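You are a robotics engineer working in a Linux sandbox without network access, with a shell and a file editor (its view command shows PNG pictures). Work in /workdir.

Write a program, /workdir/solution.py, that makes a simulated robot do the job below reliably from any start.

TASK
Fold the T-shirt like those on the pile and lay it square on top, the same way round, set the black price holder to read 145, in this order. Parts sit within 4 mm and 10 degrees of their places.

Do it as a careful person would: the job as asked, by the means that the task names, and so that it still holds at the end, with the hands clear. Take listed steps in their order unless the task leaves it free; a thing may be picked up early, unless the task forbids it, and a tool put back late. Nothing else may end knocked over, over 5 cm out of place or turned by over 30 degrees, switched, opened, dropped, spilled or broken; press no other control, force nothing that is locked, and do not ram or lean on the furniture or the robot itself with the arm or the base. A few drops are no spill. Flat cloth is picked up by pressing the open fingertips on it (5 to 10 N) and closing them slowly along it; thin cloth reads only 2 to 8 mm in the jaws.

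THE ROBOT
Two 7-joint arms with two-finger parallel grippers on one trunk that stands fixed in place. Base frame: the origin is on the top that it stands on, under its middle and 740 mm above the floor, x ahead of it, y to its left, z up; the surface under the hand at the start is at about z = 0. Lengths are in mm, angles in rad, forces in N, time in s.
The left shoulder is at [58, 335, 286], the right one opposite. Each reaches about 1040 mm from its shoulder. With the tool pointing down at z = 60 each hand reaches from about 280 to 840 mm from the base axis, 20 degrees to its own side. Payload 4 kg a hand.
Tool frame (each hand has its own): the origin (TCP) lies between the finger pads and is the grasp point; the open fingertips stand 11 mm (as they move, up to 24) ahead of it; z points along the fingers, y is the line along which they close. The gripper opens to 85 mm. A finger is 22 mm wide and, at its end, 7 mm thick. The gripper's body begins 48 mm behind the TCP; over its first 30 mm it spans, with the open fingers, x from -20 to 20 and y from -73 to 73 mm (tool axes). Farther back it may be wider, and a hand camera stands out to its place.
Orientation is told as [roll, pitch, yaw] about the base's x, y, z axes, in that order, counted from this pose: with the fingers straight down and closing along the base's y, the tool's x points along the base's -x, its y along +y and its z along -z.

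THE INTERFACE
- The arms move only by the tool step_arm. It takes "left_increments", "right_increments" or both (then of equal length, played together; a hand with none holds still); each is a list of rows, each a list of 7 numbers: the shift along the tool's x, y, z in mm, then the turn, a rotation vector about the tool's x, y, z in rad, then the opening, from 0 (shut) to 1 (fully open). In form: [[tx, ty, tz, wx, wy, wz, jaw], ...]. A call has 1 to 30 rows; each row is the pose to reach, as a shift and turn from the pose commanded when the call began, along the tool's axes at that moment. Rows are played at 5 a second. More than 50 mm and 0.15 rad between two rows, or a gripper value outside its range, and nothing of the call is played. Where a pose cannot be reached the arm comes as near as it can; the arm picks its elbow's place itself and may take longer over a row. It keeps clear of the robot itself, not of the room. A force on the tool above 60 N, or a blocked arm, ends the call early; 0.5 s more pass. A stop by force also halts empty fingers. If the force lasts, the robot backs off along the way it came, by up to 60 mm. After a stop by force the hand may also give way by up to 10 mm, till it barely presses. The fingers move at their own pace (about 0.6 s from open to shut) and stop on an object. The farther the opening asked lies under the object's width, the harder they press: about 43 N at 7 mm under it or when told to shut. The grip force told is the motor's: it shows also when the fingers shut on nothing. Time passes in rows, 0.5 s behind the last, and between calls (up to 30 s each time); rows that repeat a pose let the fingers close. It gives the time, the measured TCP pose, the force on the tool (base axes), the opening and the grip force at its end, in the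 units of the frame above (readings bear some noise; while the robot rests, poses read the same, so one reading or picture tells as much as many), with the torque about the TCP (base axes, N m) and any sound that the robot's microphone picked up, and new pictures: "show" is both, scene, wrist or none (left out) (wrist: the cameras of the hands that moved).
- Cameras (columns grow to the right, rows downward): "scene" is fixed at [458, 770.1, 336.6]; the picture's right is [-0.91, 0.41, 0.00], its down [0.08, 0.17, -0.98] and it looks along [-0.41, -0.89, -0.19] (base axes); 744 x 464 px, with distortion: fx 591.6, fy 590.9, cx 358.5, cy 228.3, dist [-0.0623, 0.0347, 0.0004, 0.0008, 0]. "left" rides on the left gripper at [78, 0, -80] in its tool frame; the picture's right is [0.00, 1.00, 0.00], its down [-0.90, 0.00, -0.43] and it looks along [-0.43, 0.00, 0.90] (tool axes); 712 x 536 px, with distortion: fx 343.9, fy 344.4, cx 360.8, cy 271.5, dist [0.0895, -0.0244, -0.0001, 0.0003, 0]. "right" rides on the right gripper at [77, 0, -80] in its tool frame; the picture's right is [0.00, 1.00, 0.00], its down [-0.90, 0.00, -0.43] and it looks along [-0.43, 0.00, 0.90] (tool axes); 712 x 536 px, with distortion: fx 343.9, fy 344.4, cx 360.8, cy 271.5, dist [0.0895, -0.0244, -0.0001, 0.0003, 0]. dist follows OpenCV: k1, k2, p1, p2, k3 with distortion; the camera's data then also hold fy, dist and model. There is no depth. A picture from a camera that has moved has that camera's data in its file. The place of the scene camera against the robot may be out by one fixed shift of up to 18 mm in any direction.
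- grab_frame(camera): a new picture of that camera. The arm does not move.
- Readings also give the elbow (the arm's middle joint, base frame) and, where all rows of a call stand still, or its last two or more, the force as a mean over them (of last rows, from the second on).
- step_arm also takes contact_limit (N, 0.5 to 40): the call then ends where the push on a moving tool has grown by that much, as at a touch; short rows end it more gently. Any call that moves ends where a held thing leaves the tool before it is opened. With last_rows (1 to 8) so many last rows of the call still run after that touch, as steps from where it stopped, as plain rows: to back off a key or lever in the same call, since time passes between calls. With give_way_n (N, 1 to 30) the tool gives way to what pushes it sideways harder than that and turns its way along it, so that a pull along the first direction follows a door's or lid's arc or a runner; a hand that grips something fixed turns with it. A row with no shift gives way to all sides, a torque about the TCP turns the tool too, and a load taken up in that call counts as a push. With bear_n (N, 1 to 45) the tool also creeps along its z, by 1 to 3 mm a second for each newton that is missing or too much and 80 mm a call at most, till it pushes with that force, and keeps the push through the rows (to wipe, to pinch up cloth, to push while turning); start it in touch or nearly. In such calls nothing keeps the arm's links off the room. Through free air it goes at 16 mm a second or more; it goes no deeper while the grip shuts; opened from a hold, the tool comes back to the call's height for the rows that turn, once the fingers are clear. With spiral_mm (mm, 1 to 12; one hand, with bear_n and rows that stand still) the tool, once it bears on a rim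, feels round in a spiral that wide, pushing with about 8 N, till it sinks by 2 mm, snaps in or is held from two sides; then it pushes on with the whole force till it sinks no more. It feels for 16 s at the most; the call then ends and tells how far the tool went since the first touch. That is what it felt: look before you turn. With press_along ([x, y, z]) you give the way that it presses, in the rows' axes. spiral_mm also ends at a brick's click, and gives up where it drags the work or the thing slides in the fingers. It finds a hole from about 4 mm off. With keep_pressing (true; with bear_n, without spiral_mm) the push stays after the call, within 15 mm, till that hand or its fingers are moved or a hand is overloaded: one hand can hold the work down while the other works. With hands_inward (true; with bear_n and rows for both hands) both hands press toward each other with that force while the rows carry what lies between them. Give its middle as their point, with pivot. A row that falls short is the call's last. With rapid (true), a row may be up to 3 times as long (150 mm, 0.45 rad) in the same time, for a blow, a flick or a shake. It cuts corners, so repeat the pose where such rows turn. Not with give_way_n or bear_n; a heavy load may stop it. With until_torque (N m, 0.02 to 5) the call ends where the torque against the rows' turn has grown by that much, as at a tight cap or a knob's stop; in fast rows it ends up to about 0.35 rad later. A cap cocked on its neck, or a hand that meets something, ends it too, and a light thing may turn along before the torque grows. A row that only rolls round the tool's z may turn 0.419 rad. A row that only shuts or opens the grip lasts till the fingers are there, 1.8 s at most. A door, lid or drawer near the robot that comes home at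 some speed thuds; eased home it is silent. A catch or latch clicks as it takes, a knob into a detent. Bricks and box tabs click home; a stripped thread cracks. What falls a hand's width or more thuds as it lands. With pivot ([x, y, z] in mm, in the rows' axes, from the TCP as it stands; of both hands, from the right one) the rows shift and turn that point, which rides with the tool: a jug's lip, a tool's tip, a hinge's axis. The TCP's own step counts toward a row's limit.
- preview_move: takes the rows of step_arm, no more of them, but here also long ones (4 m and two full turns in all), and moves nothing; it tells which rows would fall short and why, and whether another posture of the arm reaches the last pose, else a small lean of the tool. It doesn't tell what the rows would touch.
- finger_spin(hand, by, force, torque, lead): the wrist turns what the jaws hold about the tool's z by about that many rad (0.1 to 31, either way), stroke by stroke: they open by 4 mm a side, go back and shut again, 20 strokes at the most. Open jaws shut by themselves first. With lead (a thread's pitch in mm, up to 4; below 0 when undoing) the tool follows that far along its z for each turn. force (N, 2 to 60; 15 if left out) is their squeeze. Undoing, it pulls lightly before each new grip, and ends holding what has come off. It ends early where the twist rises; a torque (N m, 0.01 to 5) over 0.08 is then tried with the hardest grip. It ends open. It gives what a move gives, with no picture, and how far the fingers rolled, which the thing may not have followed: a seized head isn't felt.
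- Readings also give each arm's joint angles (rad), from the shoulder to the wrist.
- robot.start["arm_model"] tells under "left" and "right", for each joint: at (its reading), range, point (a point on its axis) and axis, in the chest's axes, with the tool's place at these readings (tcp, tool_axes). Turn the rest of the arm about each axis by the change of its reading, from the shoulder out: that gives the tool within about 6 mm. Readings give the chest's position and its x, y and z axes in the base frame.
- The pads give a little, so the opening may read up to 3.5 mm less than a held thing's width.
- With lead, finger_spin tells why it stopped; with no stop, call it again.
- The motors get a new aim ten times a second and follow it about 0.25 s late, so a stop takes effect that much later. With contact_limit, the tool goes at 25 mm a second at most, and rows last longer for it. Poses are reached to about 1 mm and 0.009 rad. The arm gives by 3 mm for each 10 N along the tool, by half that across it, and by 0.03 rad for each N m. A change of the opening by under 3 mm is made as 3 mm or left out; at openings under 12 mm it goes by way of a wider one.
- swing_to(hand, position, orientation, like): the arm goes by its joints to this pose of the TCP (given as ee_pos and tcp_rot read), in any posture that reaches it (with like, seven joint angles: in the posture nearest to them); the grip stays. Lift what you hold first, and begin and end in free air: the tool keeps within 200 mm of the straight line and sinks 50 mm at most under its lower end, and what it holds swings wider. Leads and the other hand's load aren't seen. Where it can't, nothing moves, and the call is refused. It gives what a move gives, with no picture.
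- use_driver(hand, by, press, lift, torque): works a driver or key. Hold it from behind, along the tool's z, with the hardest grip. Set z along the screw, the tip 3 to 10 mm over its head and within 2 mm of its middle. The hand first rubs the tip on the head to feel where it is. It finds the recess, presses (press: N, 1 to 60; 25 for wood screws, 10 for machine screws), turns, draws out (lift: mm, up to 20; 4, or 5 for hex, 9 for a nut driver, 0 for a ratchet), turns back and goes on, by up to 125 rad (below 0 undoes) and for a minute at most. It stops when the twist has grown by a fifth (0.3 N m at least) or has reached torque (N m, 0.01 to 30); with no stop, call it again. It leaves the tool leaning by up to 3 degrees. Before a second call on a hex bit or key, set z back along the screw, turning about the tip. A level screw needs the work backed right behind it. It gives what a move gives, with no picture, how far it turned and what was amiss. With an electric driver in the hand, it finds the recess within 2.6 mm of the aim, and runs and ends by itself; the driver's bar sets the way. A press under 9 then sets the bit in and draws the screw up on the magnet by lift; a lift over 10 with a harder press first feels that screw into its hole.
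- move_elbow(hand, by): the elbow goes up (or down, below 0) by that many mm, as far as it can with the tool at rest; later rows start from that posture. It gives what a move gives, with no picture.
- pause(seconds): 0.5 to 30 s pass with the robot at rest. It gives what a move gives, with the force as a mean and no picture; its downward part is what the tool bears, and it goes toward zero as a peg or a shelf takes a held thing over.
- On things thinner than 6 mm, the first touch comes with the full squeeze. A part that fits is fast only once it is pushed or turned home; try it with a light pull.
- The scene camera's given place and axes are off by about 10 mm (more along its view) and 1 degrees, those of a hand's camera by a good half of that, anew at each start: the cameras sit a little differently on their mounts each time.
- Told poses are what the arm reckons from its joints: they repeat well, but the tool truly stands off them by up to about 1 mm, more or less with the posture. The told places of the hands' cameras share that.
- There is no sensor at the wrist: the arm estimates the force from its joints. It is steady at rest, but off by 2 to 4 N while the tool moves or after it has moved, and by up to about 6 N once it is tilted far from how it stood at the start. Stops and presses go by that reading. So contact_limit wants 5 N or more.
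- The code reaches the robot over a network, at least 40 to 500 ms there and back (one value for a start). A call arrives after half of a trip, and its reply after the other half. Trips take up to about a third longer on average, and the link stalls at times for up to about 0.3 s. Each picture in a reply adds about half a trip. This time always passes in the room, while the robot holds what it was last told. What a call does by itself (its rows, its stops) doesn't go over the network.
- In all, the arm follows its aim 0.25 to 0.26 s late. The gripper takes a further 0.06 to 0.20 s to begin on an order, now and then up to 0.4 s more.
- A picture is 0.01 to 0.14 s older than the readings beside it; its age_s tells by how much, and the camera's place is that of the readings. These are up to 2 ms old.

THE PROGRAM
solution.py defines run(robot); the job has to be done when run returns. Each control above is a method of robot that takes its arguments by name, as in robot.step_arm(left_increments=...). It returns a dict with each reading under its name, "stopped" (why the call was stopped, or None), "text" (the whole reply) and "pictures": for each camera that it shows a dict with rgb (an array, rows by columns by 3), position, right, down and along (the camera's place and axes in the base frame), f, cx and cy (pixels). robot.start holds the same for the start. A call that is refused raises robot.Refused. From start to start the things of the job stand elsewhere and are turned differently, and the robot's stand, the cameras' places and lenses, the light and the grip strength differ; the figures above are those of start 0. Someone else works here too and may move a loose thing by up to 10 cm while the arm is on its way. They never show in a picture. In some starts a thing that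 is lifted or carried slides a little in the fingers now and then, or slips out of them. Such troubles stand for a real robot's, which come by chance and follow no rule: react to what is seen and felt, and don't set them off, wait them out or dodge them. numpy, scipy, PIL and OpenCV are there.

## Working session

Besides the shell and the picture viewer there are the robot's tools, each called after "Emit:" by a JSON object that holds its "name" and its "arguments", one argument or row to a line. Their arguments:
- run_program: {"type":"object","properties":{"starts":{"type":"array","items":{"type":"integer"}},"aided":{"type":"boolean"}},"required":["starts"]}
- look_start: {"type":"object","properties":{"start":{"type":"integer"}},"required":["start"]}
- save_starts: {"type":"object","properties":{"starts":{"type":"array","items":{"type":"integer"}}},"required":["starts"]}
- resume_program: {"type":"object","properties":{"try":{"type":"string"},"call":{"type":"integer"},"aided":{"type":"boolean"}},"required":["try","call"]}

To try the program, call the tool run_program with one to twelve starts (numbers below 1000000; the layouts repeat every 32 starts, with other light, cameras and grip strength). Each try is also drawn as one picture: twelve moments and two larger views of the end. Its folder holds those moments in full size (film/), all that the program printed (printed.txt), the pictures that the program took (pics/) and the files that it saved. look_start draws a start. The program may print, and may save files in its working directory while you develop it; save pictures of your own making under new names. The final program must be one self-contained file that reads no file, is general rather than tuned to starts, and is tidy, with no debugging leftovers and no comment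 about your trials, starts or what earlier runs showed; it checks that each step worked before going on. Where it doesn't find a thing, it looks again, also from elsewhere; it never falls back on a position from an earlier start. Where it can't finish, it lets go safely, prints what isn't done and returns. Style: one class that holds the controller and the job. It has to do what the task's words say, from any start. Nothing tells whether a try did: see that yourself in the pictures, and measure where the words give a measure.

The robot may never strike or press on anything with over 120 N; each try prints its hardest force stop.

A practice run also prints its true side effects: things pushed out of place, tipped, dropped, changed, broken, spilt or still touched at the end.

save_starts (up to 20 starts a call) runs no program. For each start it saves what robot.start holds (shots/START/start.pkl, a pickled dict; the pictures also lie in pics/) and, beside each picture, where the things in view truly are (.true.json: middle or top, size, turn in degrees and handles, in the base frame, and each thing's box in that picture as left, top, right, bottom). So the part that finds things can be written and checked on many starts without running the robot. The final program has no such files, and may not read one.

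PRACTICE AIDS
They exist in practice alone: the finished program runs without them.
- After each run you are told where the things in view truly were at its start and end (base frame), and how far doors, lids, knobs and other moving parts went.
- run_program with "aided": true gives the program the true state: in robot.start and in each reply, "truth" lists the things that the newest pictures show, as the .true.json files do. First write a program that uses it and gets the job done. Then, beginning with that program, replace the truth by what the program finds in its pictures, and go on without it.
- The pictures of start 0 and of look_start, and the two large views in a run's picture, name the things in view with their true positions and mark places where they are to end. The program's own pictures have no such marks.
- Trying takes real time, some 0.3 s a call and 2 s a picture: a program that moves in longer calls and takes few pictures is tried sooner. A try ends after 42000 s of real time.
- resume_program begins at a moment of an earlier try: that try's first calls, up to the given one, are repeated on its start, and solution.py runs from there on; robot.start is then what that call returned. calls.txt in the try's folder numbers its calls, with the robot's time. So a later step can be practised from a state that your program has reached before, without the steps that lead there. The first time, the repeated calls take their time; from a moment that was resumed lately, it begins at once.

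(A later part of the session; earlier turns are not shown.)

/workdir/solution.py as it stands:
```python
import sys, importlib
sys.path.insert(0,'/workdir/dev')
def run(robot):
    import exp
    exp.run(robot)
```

```bash
cd /workdir; wc dev/job.py; ls dev | head -100; cat dev/build.py; cat dev/exp.py
```

```text
 1556 11170 89062 dev/job.py
__pycache__
bot.py
build.py
cal.py
colours.pkl
dry.py
e1.py
e2.py
ed.py
exp.py
exp031.py
exp_drop.py
exp_whole.py
faces.pkl
fallen_index.pkl
fallen_maps.pkl
fallen_surveys.pkl
hem_rows.pkl
holders.pkl
job.py
job_c10.py
job_c11.py
job_c5.py
job_c6.py
job_c7.py
job_c8.py
job_c9.py
job_m1.py
job_m7.py
kin.py
log.txt
map0.pkl
map1.pkl
map10.pkl
map11.pkl
map12.pkl
map13.pkl
map14.pkl
map15.pkl
map16.pkl
map17.pkl
map19.pkl
map2.pkl
map21.pkl
map24.pkl
map3.pkl
map4.pkl
map5.pkl
map6.pkl
map7.pkl
map8.pkl
map9.pkl
mkmaps.py
plotlay.py
rig.py
see.py
seg.py
strips.py
stub.py
t1.py
t10.py
t11.py
t12.py
t13.py
t14.py
t15.py
t16.py
t17.py
t18.py
t19.py
t2.py
t20.py
t21.py
t22.py
t23.py
t24.py
t25.py
t26.py
t27.py
t28.py
t29.py
t3.py
t30.py
t31.py
t32.py
t33.py
t34.py
t35.py
t36.py
t37.py
t38.py
t39.py
t4.py
t40.py
t41.py
t42.py
t43.py
t44.py
t45.py
t46.py
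"""job.py without its development hooks -> solution.py"""
import re,sys
s=open('/workdir/dev/job.py').read()
s=s.replace('def note(*a):\n    pass\n\n\n','')
s=re.sub(r'\n *note\(.*','',s)
assert 'note(' not in s
compile(s,'solution.py','exec'); open(sys.argv[1] if len(sys.argv)>1 else '/workdir/solution.py','w').write(s)
from rig import *
class Late(Exception): pass
class Run(Dev):
    def survey(s,shift=0.):
        S=Dev.survey(s,shift)
        if not os.path.exists('survey.pkl'): pickle.dump((S,s.mount),open('survey.pkl','wb'))
        return S
    def lay_out(s):
        if time.time()-s.t0>7000: raise Late
        r=Dev.lay_out(s); log('LAID',bool(r),s.n,int(time.time()-s.t0)); return r
    def set_price(s):
        r=Dev.set_price(s); log('PRICE',r,s.n,int(time.time()-s.t0)); return r
def run(robot):
    b=Run(robot)
    try: b.run()
    except Late: log('LATE')
```

```bash
cd /workdir; sed -n 1,420p dev/job.py
```

```text
"""Folds a T-shirt onto its pile, then sets a price holder to 145."""
import itertools

import cv2
import numpy as np
from scipy.spatial.transform import Rotation

HANDS = ("left", "right")
OTHER = {"left": "right", "right": "left"}
SIDE = {"left": 1.0, "right": -1.0}
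UP = np.array([0.0, 0.0, 1.0])
ALL_ROUND, HALF_TURNS = np.arange(4) * np.pi / 2, np.arange(-2, 3) * np.pi

# The arm, in mm. The hand is a set of balls: place from the shut fingertips in tool axes, and radius.
TIP = 24.0
UPPER_ARM, FOREARM, WRIST = 420.8, 314.4, 309.5
HAND_BALLS = np.array([[0, 0, -275, 46], [0, 0, -215, 46], [0, 0, -160, 46], [0, 0, -115, 40], [78, 28, -115, 24],
                       [78, -28, -115, 24], [0, 44, -88, 24], [0, -44, -88, 24], [0, 28, -48, 17], [0, -28, -48, 17],
                       [0, 20, -14, 12], [0, -20, -14, 12]], float)
RADII = np.r_[np.full(9, 50.0), HAND_BALLS[:, 3]]
CAMERA, SIGHT = np.array([78.0, 0.0, -104.0]), np.array([-0.28, 0.0, 0.96])
SURVEY = {"left": [[380, 200, 380, -1.57, 0, 0], [350, 130, 300, -0.6, -0.1, 0.3], [430, 100, 340, 0, 0, 0],
                   [400, 100, 300, 0.8, 0.35, 0], [350, 120, 380, 1.57, 0, -0.1]],
          "right": [[330, -330, 400, -1.57, 0, 0.15], [330, -400, 300, -0.6, -0.1, -0.3], [430, -480, 340, 0, 0, 0],
                    [400, -420, 300, 0.8, 0.35, 0], [380, -400, 380, 1.57, 0, 0]]}
CELL = 2.0
GRID = np.stack(np.meshgrid(np.arange(-80, 780, CELL), np.arange(-820, 820, CELL), indexing="ij"), -1)

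# Half of the flat shirt's outline, from the middle of its hem; half the sides of a folded one, and the pile's top.
HALF_SHIRT = np.array([[0, 153], [250, 153], [260, 190], [340, 235], [385, 135], [408, 65], [392, 0]], float)
SHIRT = np.r_[HALF_SHIRT, HALF_SHIRT[-2::-1] * [1, -1]]
NECKLINE = (0, 24, 50, 100), (402, 405, 413, 388)
FOLDED, PILE_TOP = np.array([114.5, 94.5]), 66.0
# The least shares of the sleeves, shoulders, collar and body that have to lie in place before folding.
FLAT = np.array([0.05, 0.05, 0.5, 0.5, 0.9, 0.86])
# The side creases' distance from the middle, and how far from the cross fold the packet is held.
CREASE, CLAMP = 86.0, 68.0
PILE_GRID = np.stack(np.meshgrid(np.arange(-160, 160.0), np.arange(-150, 150.0), indexing="ij"), -1)

PRICE = "145"
# The digits' strokes, in half millimetres from the upper left of a tile's front.
STROKES = {"1": [(25, 14), (33, 8), (33, 54)],
           "4": [(37, 54), (37, 8), (29, 8), (19, 44), (41, 44)],
           "5": [(39, 8), (22, 8), (22, 27), (30, 23), (39, 26), (39, 48), (35, 54), (25, 54), (21, 43)]}
PITCH, SLOT_DEPTH, BOARD_TOP, TILE_HEIGHT, TILE_GRIP = 48.0, 16.0, 6.0, 58.0, 26.0
SOUNDINGS = [(along, aside) for aside in (0, 2.2, -2.2) for along in (0, 2.5, -2.5, 5, -5)] + [(7.5, 0), (-7.5, 0)]


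def unit(v):
    v = np.asarray(v, float)
    return v / np.maximum(np.linalg.norm(v, axis=-1, keepdims=True), 1e-9)


def bearing(v):
    return np.arctan2(v[..., 1], v[..., 0])


def heading(angle):
    return np.stack([np.cos(angle), np.sin(angle)], -1)


def across(v):
    return np.stack([-v[..., 1], v[..., 0]], -1)


def wrap(angle):
    return (angle + np.pi) % (2 * np.pi) - np.pi


def axes(pose):
    """Tool axes (as columns) of poses [x, y, z, yaw, lean, side lean].

    x, y, z is the point between the shut fingertips and yaw the side on which the camera
    stands. The fingers point down, leaning toward the camera's side and to the left of it.
    """
    pose = np.asarray(pose, float)
    flat = pose.reshape(-1, pose.shape[-1])
    zero = np.zeros(len(flat))
    turn = Rotation.from_rotvec(np.c_[zero, zero, flat[:, 3]]) * Rotation.from_rotvec(np.c_[flat[:, 5], -flat[:, 4], zero])
    return (turn.as_matrix() * [1, -1, -1]).reshape(pose.shape[:-1] + (3, 3))


def as_pose(tip, turn, about):
    """The pose with these tool axes whose yaw lies nearest to about."""
    z = turn[:, 2]
    lean = unit(z[:2]) * np.arccos(np.clip(-z[2], -1, 1))
    yaw = about + wrap(bearing(Rotation.from_rotvec([-lean[1], lean[0], 0]).apply(turn[:, 0])) - about)
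    return np.r_[tip, yaw, lean @ heading(yaw), lean @ heading(yaw + np.pi / 2)]


def frames(places):
    """Axes (as columns) of things at places [x, y, z, yaw, pitch, roll]."""
    return Rotation.from_euler("ZYX", np.array(places)[..., 3:6]).as_matrix()


def raised(flat, z):
    return np.concatenate([flat, np.broadcast_to(z, flat.shape[:-1])[..., None]], -1)


def placed(points, place):
    """Flat points of a thing at [x, y, turn], in the base frame."""
    points = np.asarray(points, float)
    return place[:2] + points[..., :1] * heading(place[2]) + points[..., 1:2] * across(heading(place[2]))


def local(points, place):
    off = np.asarray(points, float)[..., :2] - place[:2]
    return np.stack([off @ heading(place[2]), off @ across(heading(place[2]))], -1)


def is_blue(rgb):
    r, g, b = np.moveaxis(rgb.astype(np.float32), -1, 0)
    return (b > 1.25 * r + 4) & (g > 1.15 * r + 2) & (b < 1.75 * g + 4) & (g < 1.3 * b)


def patches(mask, least):
    """The mask's patches of at least so many square mm, filled, the largest first."""
    opened = cv2.morphologyEx(mask.astype(np.uint8), cv2.MORPH_OPEN, np.ones((3, 3)))
    outlines = cv2.findContours(opened, cv2.RETR_EXTERNAL, cv2.CHAIN_APPROX_NONE)[0]
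    outlines = sorted((o for o in outlines if cv2.contourArea(o) * CELL ** 2 > least), key=cv2.contourArea, reverse=True)
    return [cv2.drawContours(np.zeros(mask.shape, np.uint8), [o], 0, 1, -1) > 0 for o in outlines]


def blue_patches(rgb, least):
    """1 on the blue cloth in a picture or map, its print included, else 0."""
    blue = cv2.morphologyEx(is_blue(rgb).astype(np.uint8), cv2.MORPH_CLOSE, np.ones((7, 7)))
    return sum(patches(blue, least), np.zeros(blue.shape, np.float32))


def blurred(image, sigma):
    return cv2.GaussianBlur(image.astype(np.float32), (0, 0), sigma)


def median_of(maps, unseen):
    """The median of maps that hold nan where they show nothing."""
    stack = np.sort(maps, 0)
    count = np.isfinite(stack).sum(0, keepdims=True)
    middle = np.take_along_axis(stack, np.maximum(count - 1, 0) // 2, 0) + np.take_along_axis(stack, count // 2, 0)
    return np.where(count, middle / 2, unseen)[0]


def ring(hx, hy, z, x=0.0):
    corners = np.array([[x - hx, -hy, z], [x + hx, -hy, z], [x + hx, hy, z], [x - hx, hy, z]], float)
    return np.stack([corners, np.roll(corners, -1, 0)], 1)


def upright(hx, depth):
    """The edges of a tile that stands on an edge: those of its top, counted twice, and its corners down to a depth."""
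    return np.concatenate([ring(hx, 3, 0), ring(hx, 3, 0), np.stack([ring(hx, 3, 0)[:, 0], ring(hx, 3, -depth)[:, 0]], 1)])


# Edges of the holder and of a tile, from the middle of their tops. A digit reads along x and faces -y.
HOLDER = np.concatenate([ring(78, 25, -23), ring(78, 25, -23), ring(75, 16, -18), ring(72, 10.5, 0)]
                        + [ring(19.6, 4.2, 0, x) for x in (-PITCH, 0, PITCH)])
TILE = upright(18, 38)


def joined(*wishes):
    return {hand: [wish for part in wishes for wish in part[hand]] for hand in wishes[0]}


def aim(point, z, turn=0.0, lean=(0.0, 0.0), free=(0.3, 0.6, 0.5)):
    """A wish for the planner: the fingertips' place, the turn of the yaw since the wish before, the
    lean in base axes, and how freely (rad) yaw, lean and side lean may differ from these."""
    return np.r_[point[:2], z, turn, lean, free]


def note(*a):
    pass


class Job:
    def __init__(self, robot):
        self.robot = robot
        self.now = robot.start
        chest = np.array(robot.start["chest position"], float)
        model = robot.start["arm_model"]
        self.shoulder = {h: chest + [*model[h]["point"][0][:2], model[h]["point"][1][2]] for h in HANDS}
        self.jaw = {h: 1.0 for h in HANDS}
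        self.mount = {h: np.zeros(6) for h in HANDS}
        self.boxes = {"foot": (chest[0] - 40, chest[1], 0.0, 95, 65, 130), "pole": (chest[0] - 100, chest[1], 0.0, 110, 30, 700)}
        self.wall = 2000.0

    # ------------------------------------------------------------------ moving

    def call(self, control, **arguments):
        reply = getattr(self.robot, control)(**arguments)
        if "left_ee_pos" in reply:
            self.now = reply
        return reply

    def tool(self, hand):
        turn = Rotation.from_euler("xyz", self.now[hand + "_tcp_rot"]).as_matrix() * [-1, 1, -1]
        return np.array(self.now[hand + "_ee_pos"], float), turn

    def pose(self, hand):
        tcp, turn = self.tool(hand)
        joints = self.now[hand + "_joint angles"]
        about = -SIDE[hand] * (joints[0] + joints[2] * np.cos(joints[1]) + joints[6] + joints[4] * np.cos(joints[5]))
        return as_pose(tcp + TIP * turn[:, 2], turn, about)

    def gap(self, hand):
        return self.now[hand + "_finger_gap"]

    def rows(self, hand, track):
        tcp, turn = self.tool(hand)
        goal = axes(track)
        shift = (track[:, :3] - TIP * goal[:, :, 2] - tcp) @ turn
        return np.c_[shift, Rotation.from_matrix(turn.T @ goal).as_rotvec(), track[:, 6]].tolist()

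    def move(self, *ways, speed=210.0, **options):
        """Moves through ways, each a dict from hand to pose, with the opening as a seventh number."""
        hands = [h for h in HANDS if any(h in way for way in ways)]
        at = {h: np.r_[self.pose(h), self.jaw[h]] for h in hands}
        track = {h: [] for h in hands}
        for way in ways:
            goal = {h: np.r_[way.get(h, ()), at[h][len(way.get(h, ())):]] for h in hands}
            count = 1
            for h in hands:
                change = goal[h] - at[h]
                turn = abs(change[3]) + np.linalg.norm(change[4:6])
                count = max(count, int(np.ceil(5 * max(np.linalg.norm(change[:3]) / speed, turn / 0.62))))
            for h in hands:
                track[h].extend(np.linspace(at[h], goal[h], count + 1)[1:])
            at = goal
        for first in range(0, len(track[hands[0]]), 30):
            part = {h: np.array(track[h][first:first + 30]) for h in hands}
            reply = self.call("step_arm", **{h + "_increments": self.rows(h, part[h]) for h in hands}, **options)
            self.jaw.update({h: part[h][-1, 6] for h in hands})
            if reply["stopped"] or "out of reach" in reply["text"]:
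                return False
        return True

    def grip(self, hands, opening, **options):
        return self.move({h: np.r_[self.pose(h), opening] for h in hands}, **options)

    # ------------------------------------------------------------------ planning

    def posture(self, hand, poses):
        """Elbow, wrist and tool axes with the elbow up, and how far the arm is stretched, bent and rolled."""
        turn = axes(poses)
        shoulder = self.shoulder[hand]
        wrist = poses[..., :3] - (WRIST + TIP) * turn[..., 2]
        span = np.linalg.norm(wrist - shoulder, axis=-1, keepdims=True)
        along = (wrist - shoulder) / span
        part = np.minimum((span ** 2 + UPPER_ARM ** 2 - FOREARM ** 2) / (2 * span), UPPER_ARM - 1)
        elbow = shoulder + along * part + unit(UP - along * along[..., 2:]) * np.sqrt(UPPER_ARM ** 2 - part ** 2)
        forearm = np.einsum("...i,...ij->...j", unit(wrist - elbow), turn)
        about = poses[..., 3] - bearing(wrist - shoulder)
        roll = about + wrap(bearing(forearm) - about)
        return elbow, wrist, turn, span[..., 0], np.arccos(np.clip(forearm[..., 2], -1, 1)), roll

    def strain(self, poses):
        """By how much (mm) both arms' poses leave their reach or come too near to anything; zero is good."""
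        found, balls = [], {}
        boxes = np.array(list(self.boxes.values()), float)
        for hand in HANDS:
            elbow, wrist, turn, span, bend, roll = self.posture(hand, poses[hand])
            shoulder, elbow, wrist = self.shoulder[hand], elbow[..., None, :], wrist[..., None, :]
            tool = poses[hand][..., None, :3] + np.einsum("...ij,kj->...ki", turn, HAND_BALLS[:, :3])
            balls[hand] = np.concatenate([shoulder + (elbow - shoulder) * np.linspace(0, 1, 5)[:, None],
                                          elbow + (wrist - elbow) * np.linspace(0.25, 1, 4)[:, None], tool], -2)
            found.append(np.stack([262 - span, span - 712, 200 * (bend - 1.93), 200 * (0.25 - bend), 200 * (abs(roll) - 2.7),
                                   150 - np.linalg.norm(wrist[..., 0, :2] - shoulder[:2], axis=-1)], -1))
            found.append((HAND_BALLS[:, 3] + 6 - tool[..., 2])[..., :-2])
            found.append((balls[hand][..., 0] + RADII + 18 - self.wall)[..., 8:])
            for column in self.shoulder.values():
                off = tool - column
                off[..., 2] = np.maximum(off[..., 2], 0)
                found.append(HAND_BALLS[:, 3] + 66 - np.linalg.norm(off, axis=-1))
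            off = tool[..., None, :2] - boxes[:, :2]
            out = np.stack([abs((off * heading(boxes[:, 2])).sum(-1)) - boxes[:, 3],
                            abs((off * across(heading(boxes[:, 2]))).sum(-1)) - boxes[:, 4], tool[..., 2:] - boxes[:, 5]], -1)
            distance = np.linalg.norm(np.maximum(out, 0), axis=-1) + np.minimum(out.max(-1), 0)
            found.append(HAND_BALLS[:, 3] + 8 - distance.min(-1))
        apart = np.linalg.norm(balls["left"][..., None, :] - balls["right"][..., None, :, :], axis=-1) - RADII - RADII[:, None]
        found.append(25 - apart.min(-1))
        return np.maximum(np.concatenate(found, -1), 0)

    def strain_of(self, hand, poses):
        """The worst strain in each of one hand's poses, with the other hand where it is."""
        return self.strain({hand: poses, OTHER[hand]: np.broadcast_to(self.pose(OTHER[hand]), poses.shape)}).max(-1)

    def lean_to_reach(self, hand, points):
        """The least lean, straight from or to the shoulder, that brings each point within the arm's reach."""
        off, tilt = points[:, :3] - self.shoulder[hand], np.linspace(-1.3, 1.3, 27)[:, None]
        out = np.linalg.norm(off[:, :2], axis=1) - (WRIST + TIP) * np.sin(tilt)
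        span = np.hypot(out, off[:, 2] + (WRIST + TIP) * np.cos(tilt))
        return unit(off[:, :2]) * tilt[(20 * abs(tilt) + np.max([0 * out, 265 - span, span - 710, 150 - out], 0)).argmin(0)]

    def plan(self, wishes, yaws=None):
        """Chooses the tool orientations for lists of wishes (see aim), one list a hand.

        A hand in yaws starts afresh at its first wish, with that yaw or the opposite one; any other goes on
        from where it is. Returns the cost, the worst strain and the ways.
        """
        yaws = yaws or {}
        hands = list(wishes)
        wish = np.array([wishes[h] for h in hands], float)
        here = {h: self.pose(h) for h in HANDS}
        starts = []
        for hand, first in zip(hands, wish[:, 0]):
            ahead = bearing(first[:3] - self.shoulder[hand])
            options = [here[hand][3]]
            if hand in yaws:
                options = ahead + wrap(2 * (yaws[hand] - ahead)) / 2 + np.array([-np.pi, 0, np.pi])
                options = options[np.argsort(abs(options + wish[hands.index(hand), :, 3].sum() / 2 - ahead))[:2]]
            starts.append(options)

        def poses_of(x, start):
            change = x.reshape(len(x), len(hands), -1, 3) * wish[..., 6:]
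            yaw = np.array(start)[:, None] + np.cumsum(wish[..., 3] + change[..., 0], -1)
            lean = np.stack([(wish[..., 4:6] * heading(yaw)).sum(-1), (wish[..., 4:6] * across(heading(yaw))).sum(-1)], -1)
            place = np.broadcast_to(wish[..., :3], yaw.shape + (3,))
            return np.concatenate([place, yaw[..., None], lean + change[..., 1:]], -1)

        def residuals(x, start):
            ways = poses_of(x, start)
            poses = {}
            for hand in HANDS:
                way = ways[:, hands.index(hand)] if hand in hands else np.broadcast_to(here[hand], ways[:, 0].shape)
                before = way[:, :1] if hand in yaws else np.broadcast_to(here[hand], way[:, :1].shape)
                poses[hand] = np.concatenate([way, (way + np.concatenate([before, way[:, :-1]], 1)) / 2], 1)
            smooth = np.diff(ways[..., 4:], axis=2).reshape(len(x), -1)
            return np.c_[x, smooth, self.strain(poses).reshape(len(x), -1) / 3]

        best, reaching = None, np.array([self.lean_to_reach(h, points) for h, points in zip(hands, wish)])
        for start in itertools.product(*starts):
            facing = heading(np.array(start)[:, None] + np.cumsum(wish[..., 3], -1))
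            x = np.stack([0 * facing[..., 0], (reaching * facing).sum(-1), (reaching * across(facing)).sum(-1)], -1)
            x = np.clip(x / wish[..., 6:], -2, 2).ravel()
            for _ in range(30):
                r = residuals(x + np.r_[np.zeros((1, len(x))), 1e-3 * np.eye(len(x))], start)
                slope = (r[1:] - r[0]) / 1e-3
                steps = np.array([np.linalg.solve(slope @ slope.T + damping * np.eye(len(x)), slope @ r[0])
                                  for damping in (0, 10, 100, 1e3, 1e4)])
                steps /= np.maximum(1, 2.5 * abs(steps * wish[..., 6:].ravel()).max(1, keepdims=True))
                trials = x - np.concatenate([steps, 0.3 * steps, 0.1 * steps, 0 * steps[:1]])
                costs = (residuals(trials, start) ** 2).sum(1)
                x = trials[costs.argmin()]
                if costs.min() > 0.997 * costs[-1] - 0.01:
                    break
            if best is None or costs.min() < best[0]:
                worst = 3 * residuals(x[None], start)[0, len(x) + 2 * wish[:, 1:, 0].size:].max()
                best = costs.min(), worst, [dict(zip(hands, way)) for way in poses_of(x[None], start)[0].swapaxes(0, 1)]
        return best

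    def swing(self, hand, pose):
        """Goes by the joints to a pose, into the posture with the elbow up."""
        elbow, wrist, turn, _, bend, roll = self.posture(hand, pose)
        upper, forearm = unit(elbow - self.shoulder[hand]), unit(wrist - elbow)
        normal = unit(np.cross(upper, forearm))
        outward = heading(bearing(wrist - self.shoulder[hand]))
        like = [-SIDE[hand] * bearing(outward), np.arctan2(upper[:2] @ outward, upper[2]), 0, np.arccos(upper @ forearm),
                SIDE[hand] * np.arctan2(turn[:, 2] @ normal, turn[:, 2] @ np.cross(normal, forearm)), bend, -SIDE[hand] * roll]
        try:
            self.call("swing_to", hand=hand, position=(pose[:3] - TIP * turn[:, 2]).tolist(), like=[float(q) for q in like],
                      orientation=Rotation.from_matrix(turn * [-1, 1, -1]).as_euler("xyz").tolist())
        except self.robot.Refused:
            return False
        return True

    def travel(self, goal):
        """Takes the hands to poses through free air and leaves their elbows up. Tells whether they got there."""
        here = {h: self.pose(h) for h in HANDS}
        there = {h: goal.get(h, here[h])[:6] for h in HANDS}
        routes = [[there]] + [[{**here, h: there[h]}, there] for h in HANDS]
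        for first, second in (HANDS, HANDS[::-1]):
            aside = np.r_[self.shoulder[first][:2] + [330, SIDE[first] * 60], 330, (here[first][3] + there[first][3]) / 2, 0, 0]
            routes.append([{first: aside, second: here[second]}, {first: aside, second: there[second]}, there])

        def cost(route):
            track = {h: np.concatenate([np.linspace(a[h], b[h], 9) for a, b in zip([here] + route, route)]) for h in HANDS}
            strain = self.strain(track)
            return (strain - np.maximum(strain[0], strain[-1])).max() + 2 * len(route)

        above = {h: there[h] + [0, 0, max(0, 170 - there[h][2]), 0, 0, 0] for h in HANDS}
        routes += [[{h: above[h] if way[h] is there[h] else way[h] for h in HANDS} for way in route] + [there]
                   for route in routes]
        route = min(routes, key=cost)
        if not self.move(*[{h: np.r_[way[h], goal.get(h, here[h])[6:]] for h in HANDS} for way in route]):
            for hand in goal:
                self.swing(hand, there[hand])
        for hand in goal:
            if np.linalg.norm(self.posture(hand, self.pose(hand))[0] - self.now[hand + "_elbow"]) > 70:
                self.swing(hand, there[hand])
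        return all(np.linalg.norm(self.pose(h)[:3] - there[h][:3]) + 100 * abs(axes(self.pose(h)) - axes(there[h])).max() < 10
                   for h in goal)

    # ------------------------------------------------------------------ cloth

    def holds(self, hands):
        return all(self.jaw[h] == 0 and 1.4 < self.gap(h) < 12 for h in hands)

    def pinch(self, way, opening):
        """Presses the open fingertips on cloth at the poses in way and shuts them slowly."""
        near = {h: np.r_[p[:3] - 8 * axes(p)[:, 2], p[3:6], opening] for h, p in way.items()}
        self.move({h: p + [0, 0, 22, 0, 0, 0, 0] for h, p in near.items()}, near)
        self.move(*[{h: self.pose(h) for h in way}] * 8, bear_n=8)
        self.move(*[{h: np.r_[self.pose(h), share * opening] for h in way} for share in (0.75, 0.5, 0.25, 0, 0)], bear_n=8)

    def plan_pick(self, grips, onward, z=0.0):
        """Plans pinches at grips (for each hand, a point and the way into the cloth) and the wishes after them."""
        wishes = {h: [aim(point, z + 80), aim(point, z, free=(0.05, 0.6, 0.05)), *onward[h]] for h, (point, _) in grips.items()}
        return self.plan(wishes, {h: bearing(inward) + np.pi / 2 for h, (_, inward) in grips.items()})

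    def pick(self, grips, onward, opening=0.4, z=0.0):
        """Pinches the cloth at grips, a little farther in where the jaws come up empty. Lets go of anything thick."""
        plan = self.plan_pick(grips, onward, z)
        note("pick", plan)
        if plan[1] > 30:
            return False
        hover, down = plan[2][:2]
        self.travel({h: np.r_[pose, opening] for h, pose in hover.items()})
        for deeper in (0, 9, 20):
            empty = [h for h in grips if not self.holds([h])]
            if empty:
                if deeper:
                    self.move({h: np.r_[hover[h], opening] for h in empty})
                self.pinch({h: down[h] + np.r_[deeper * grips[h][1], 0, 0, 0, 0] for h in empty}, opening)
```

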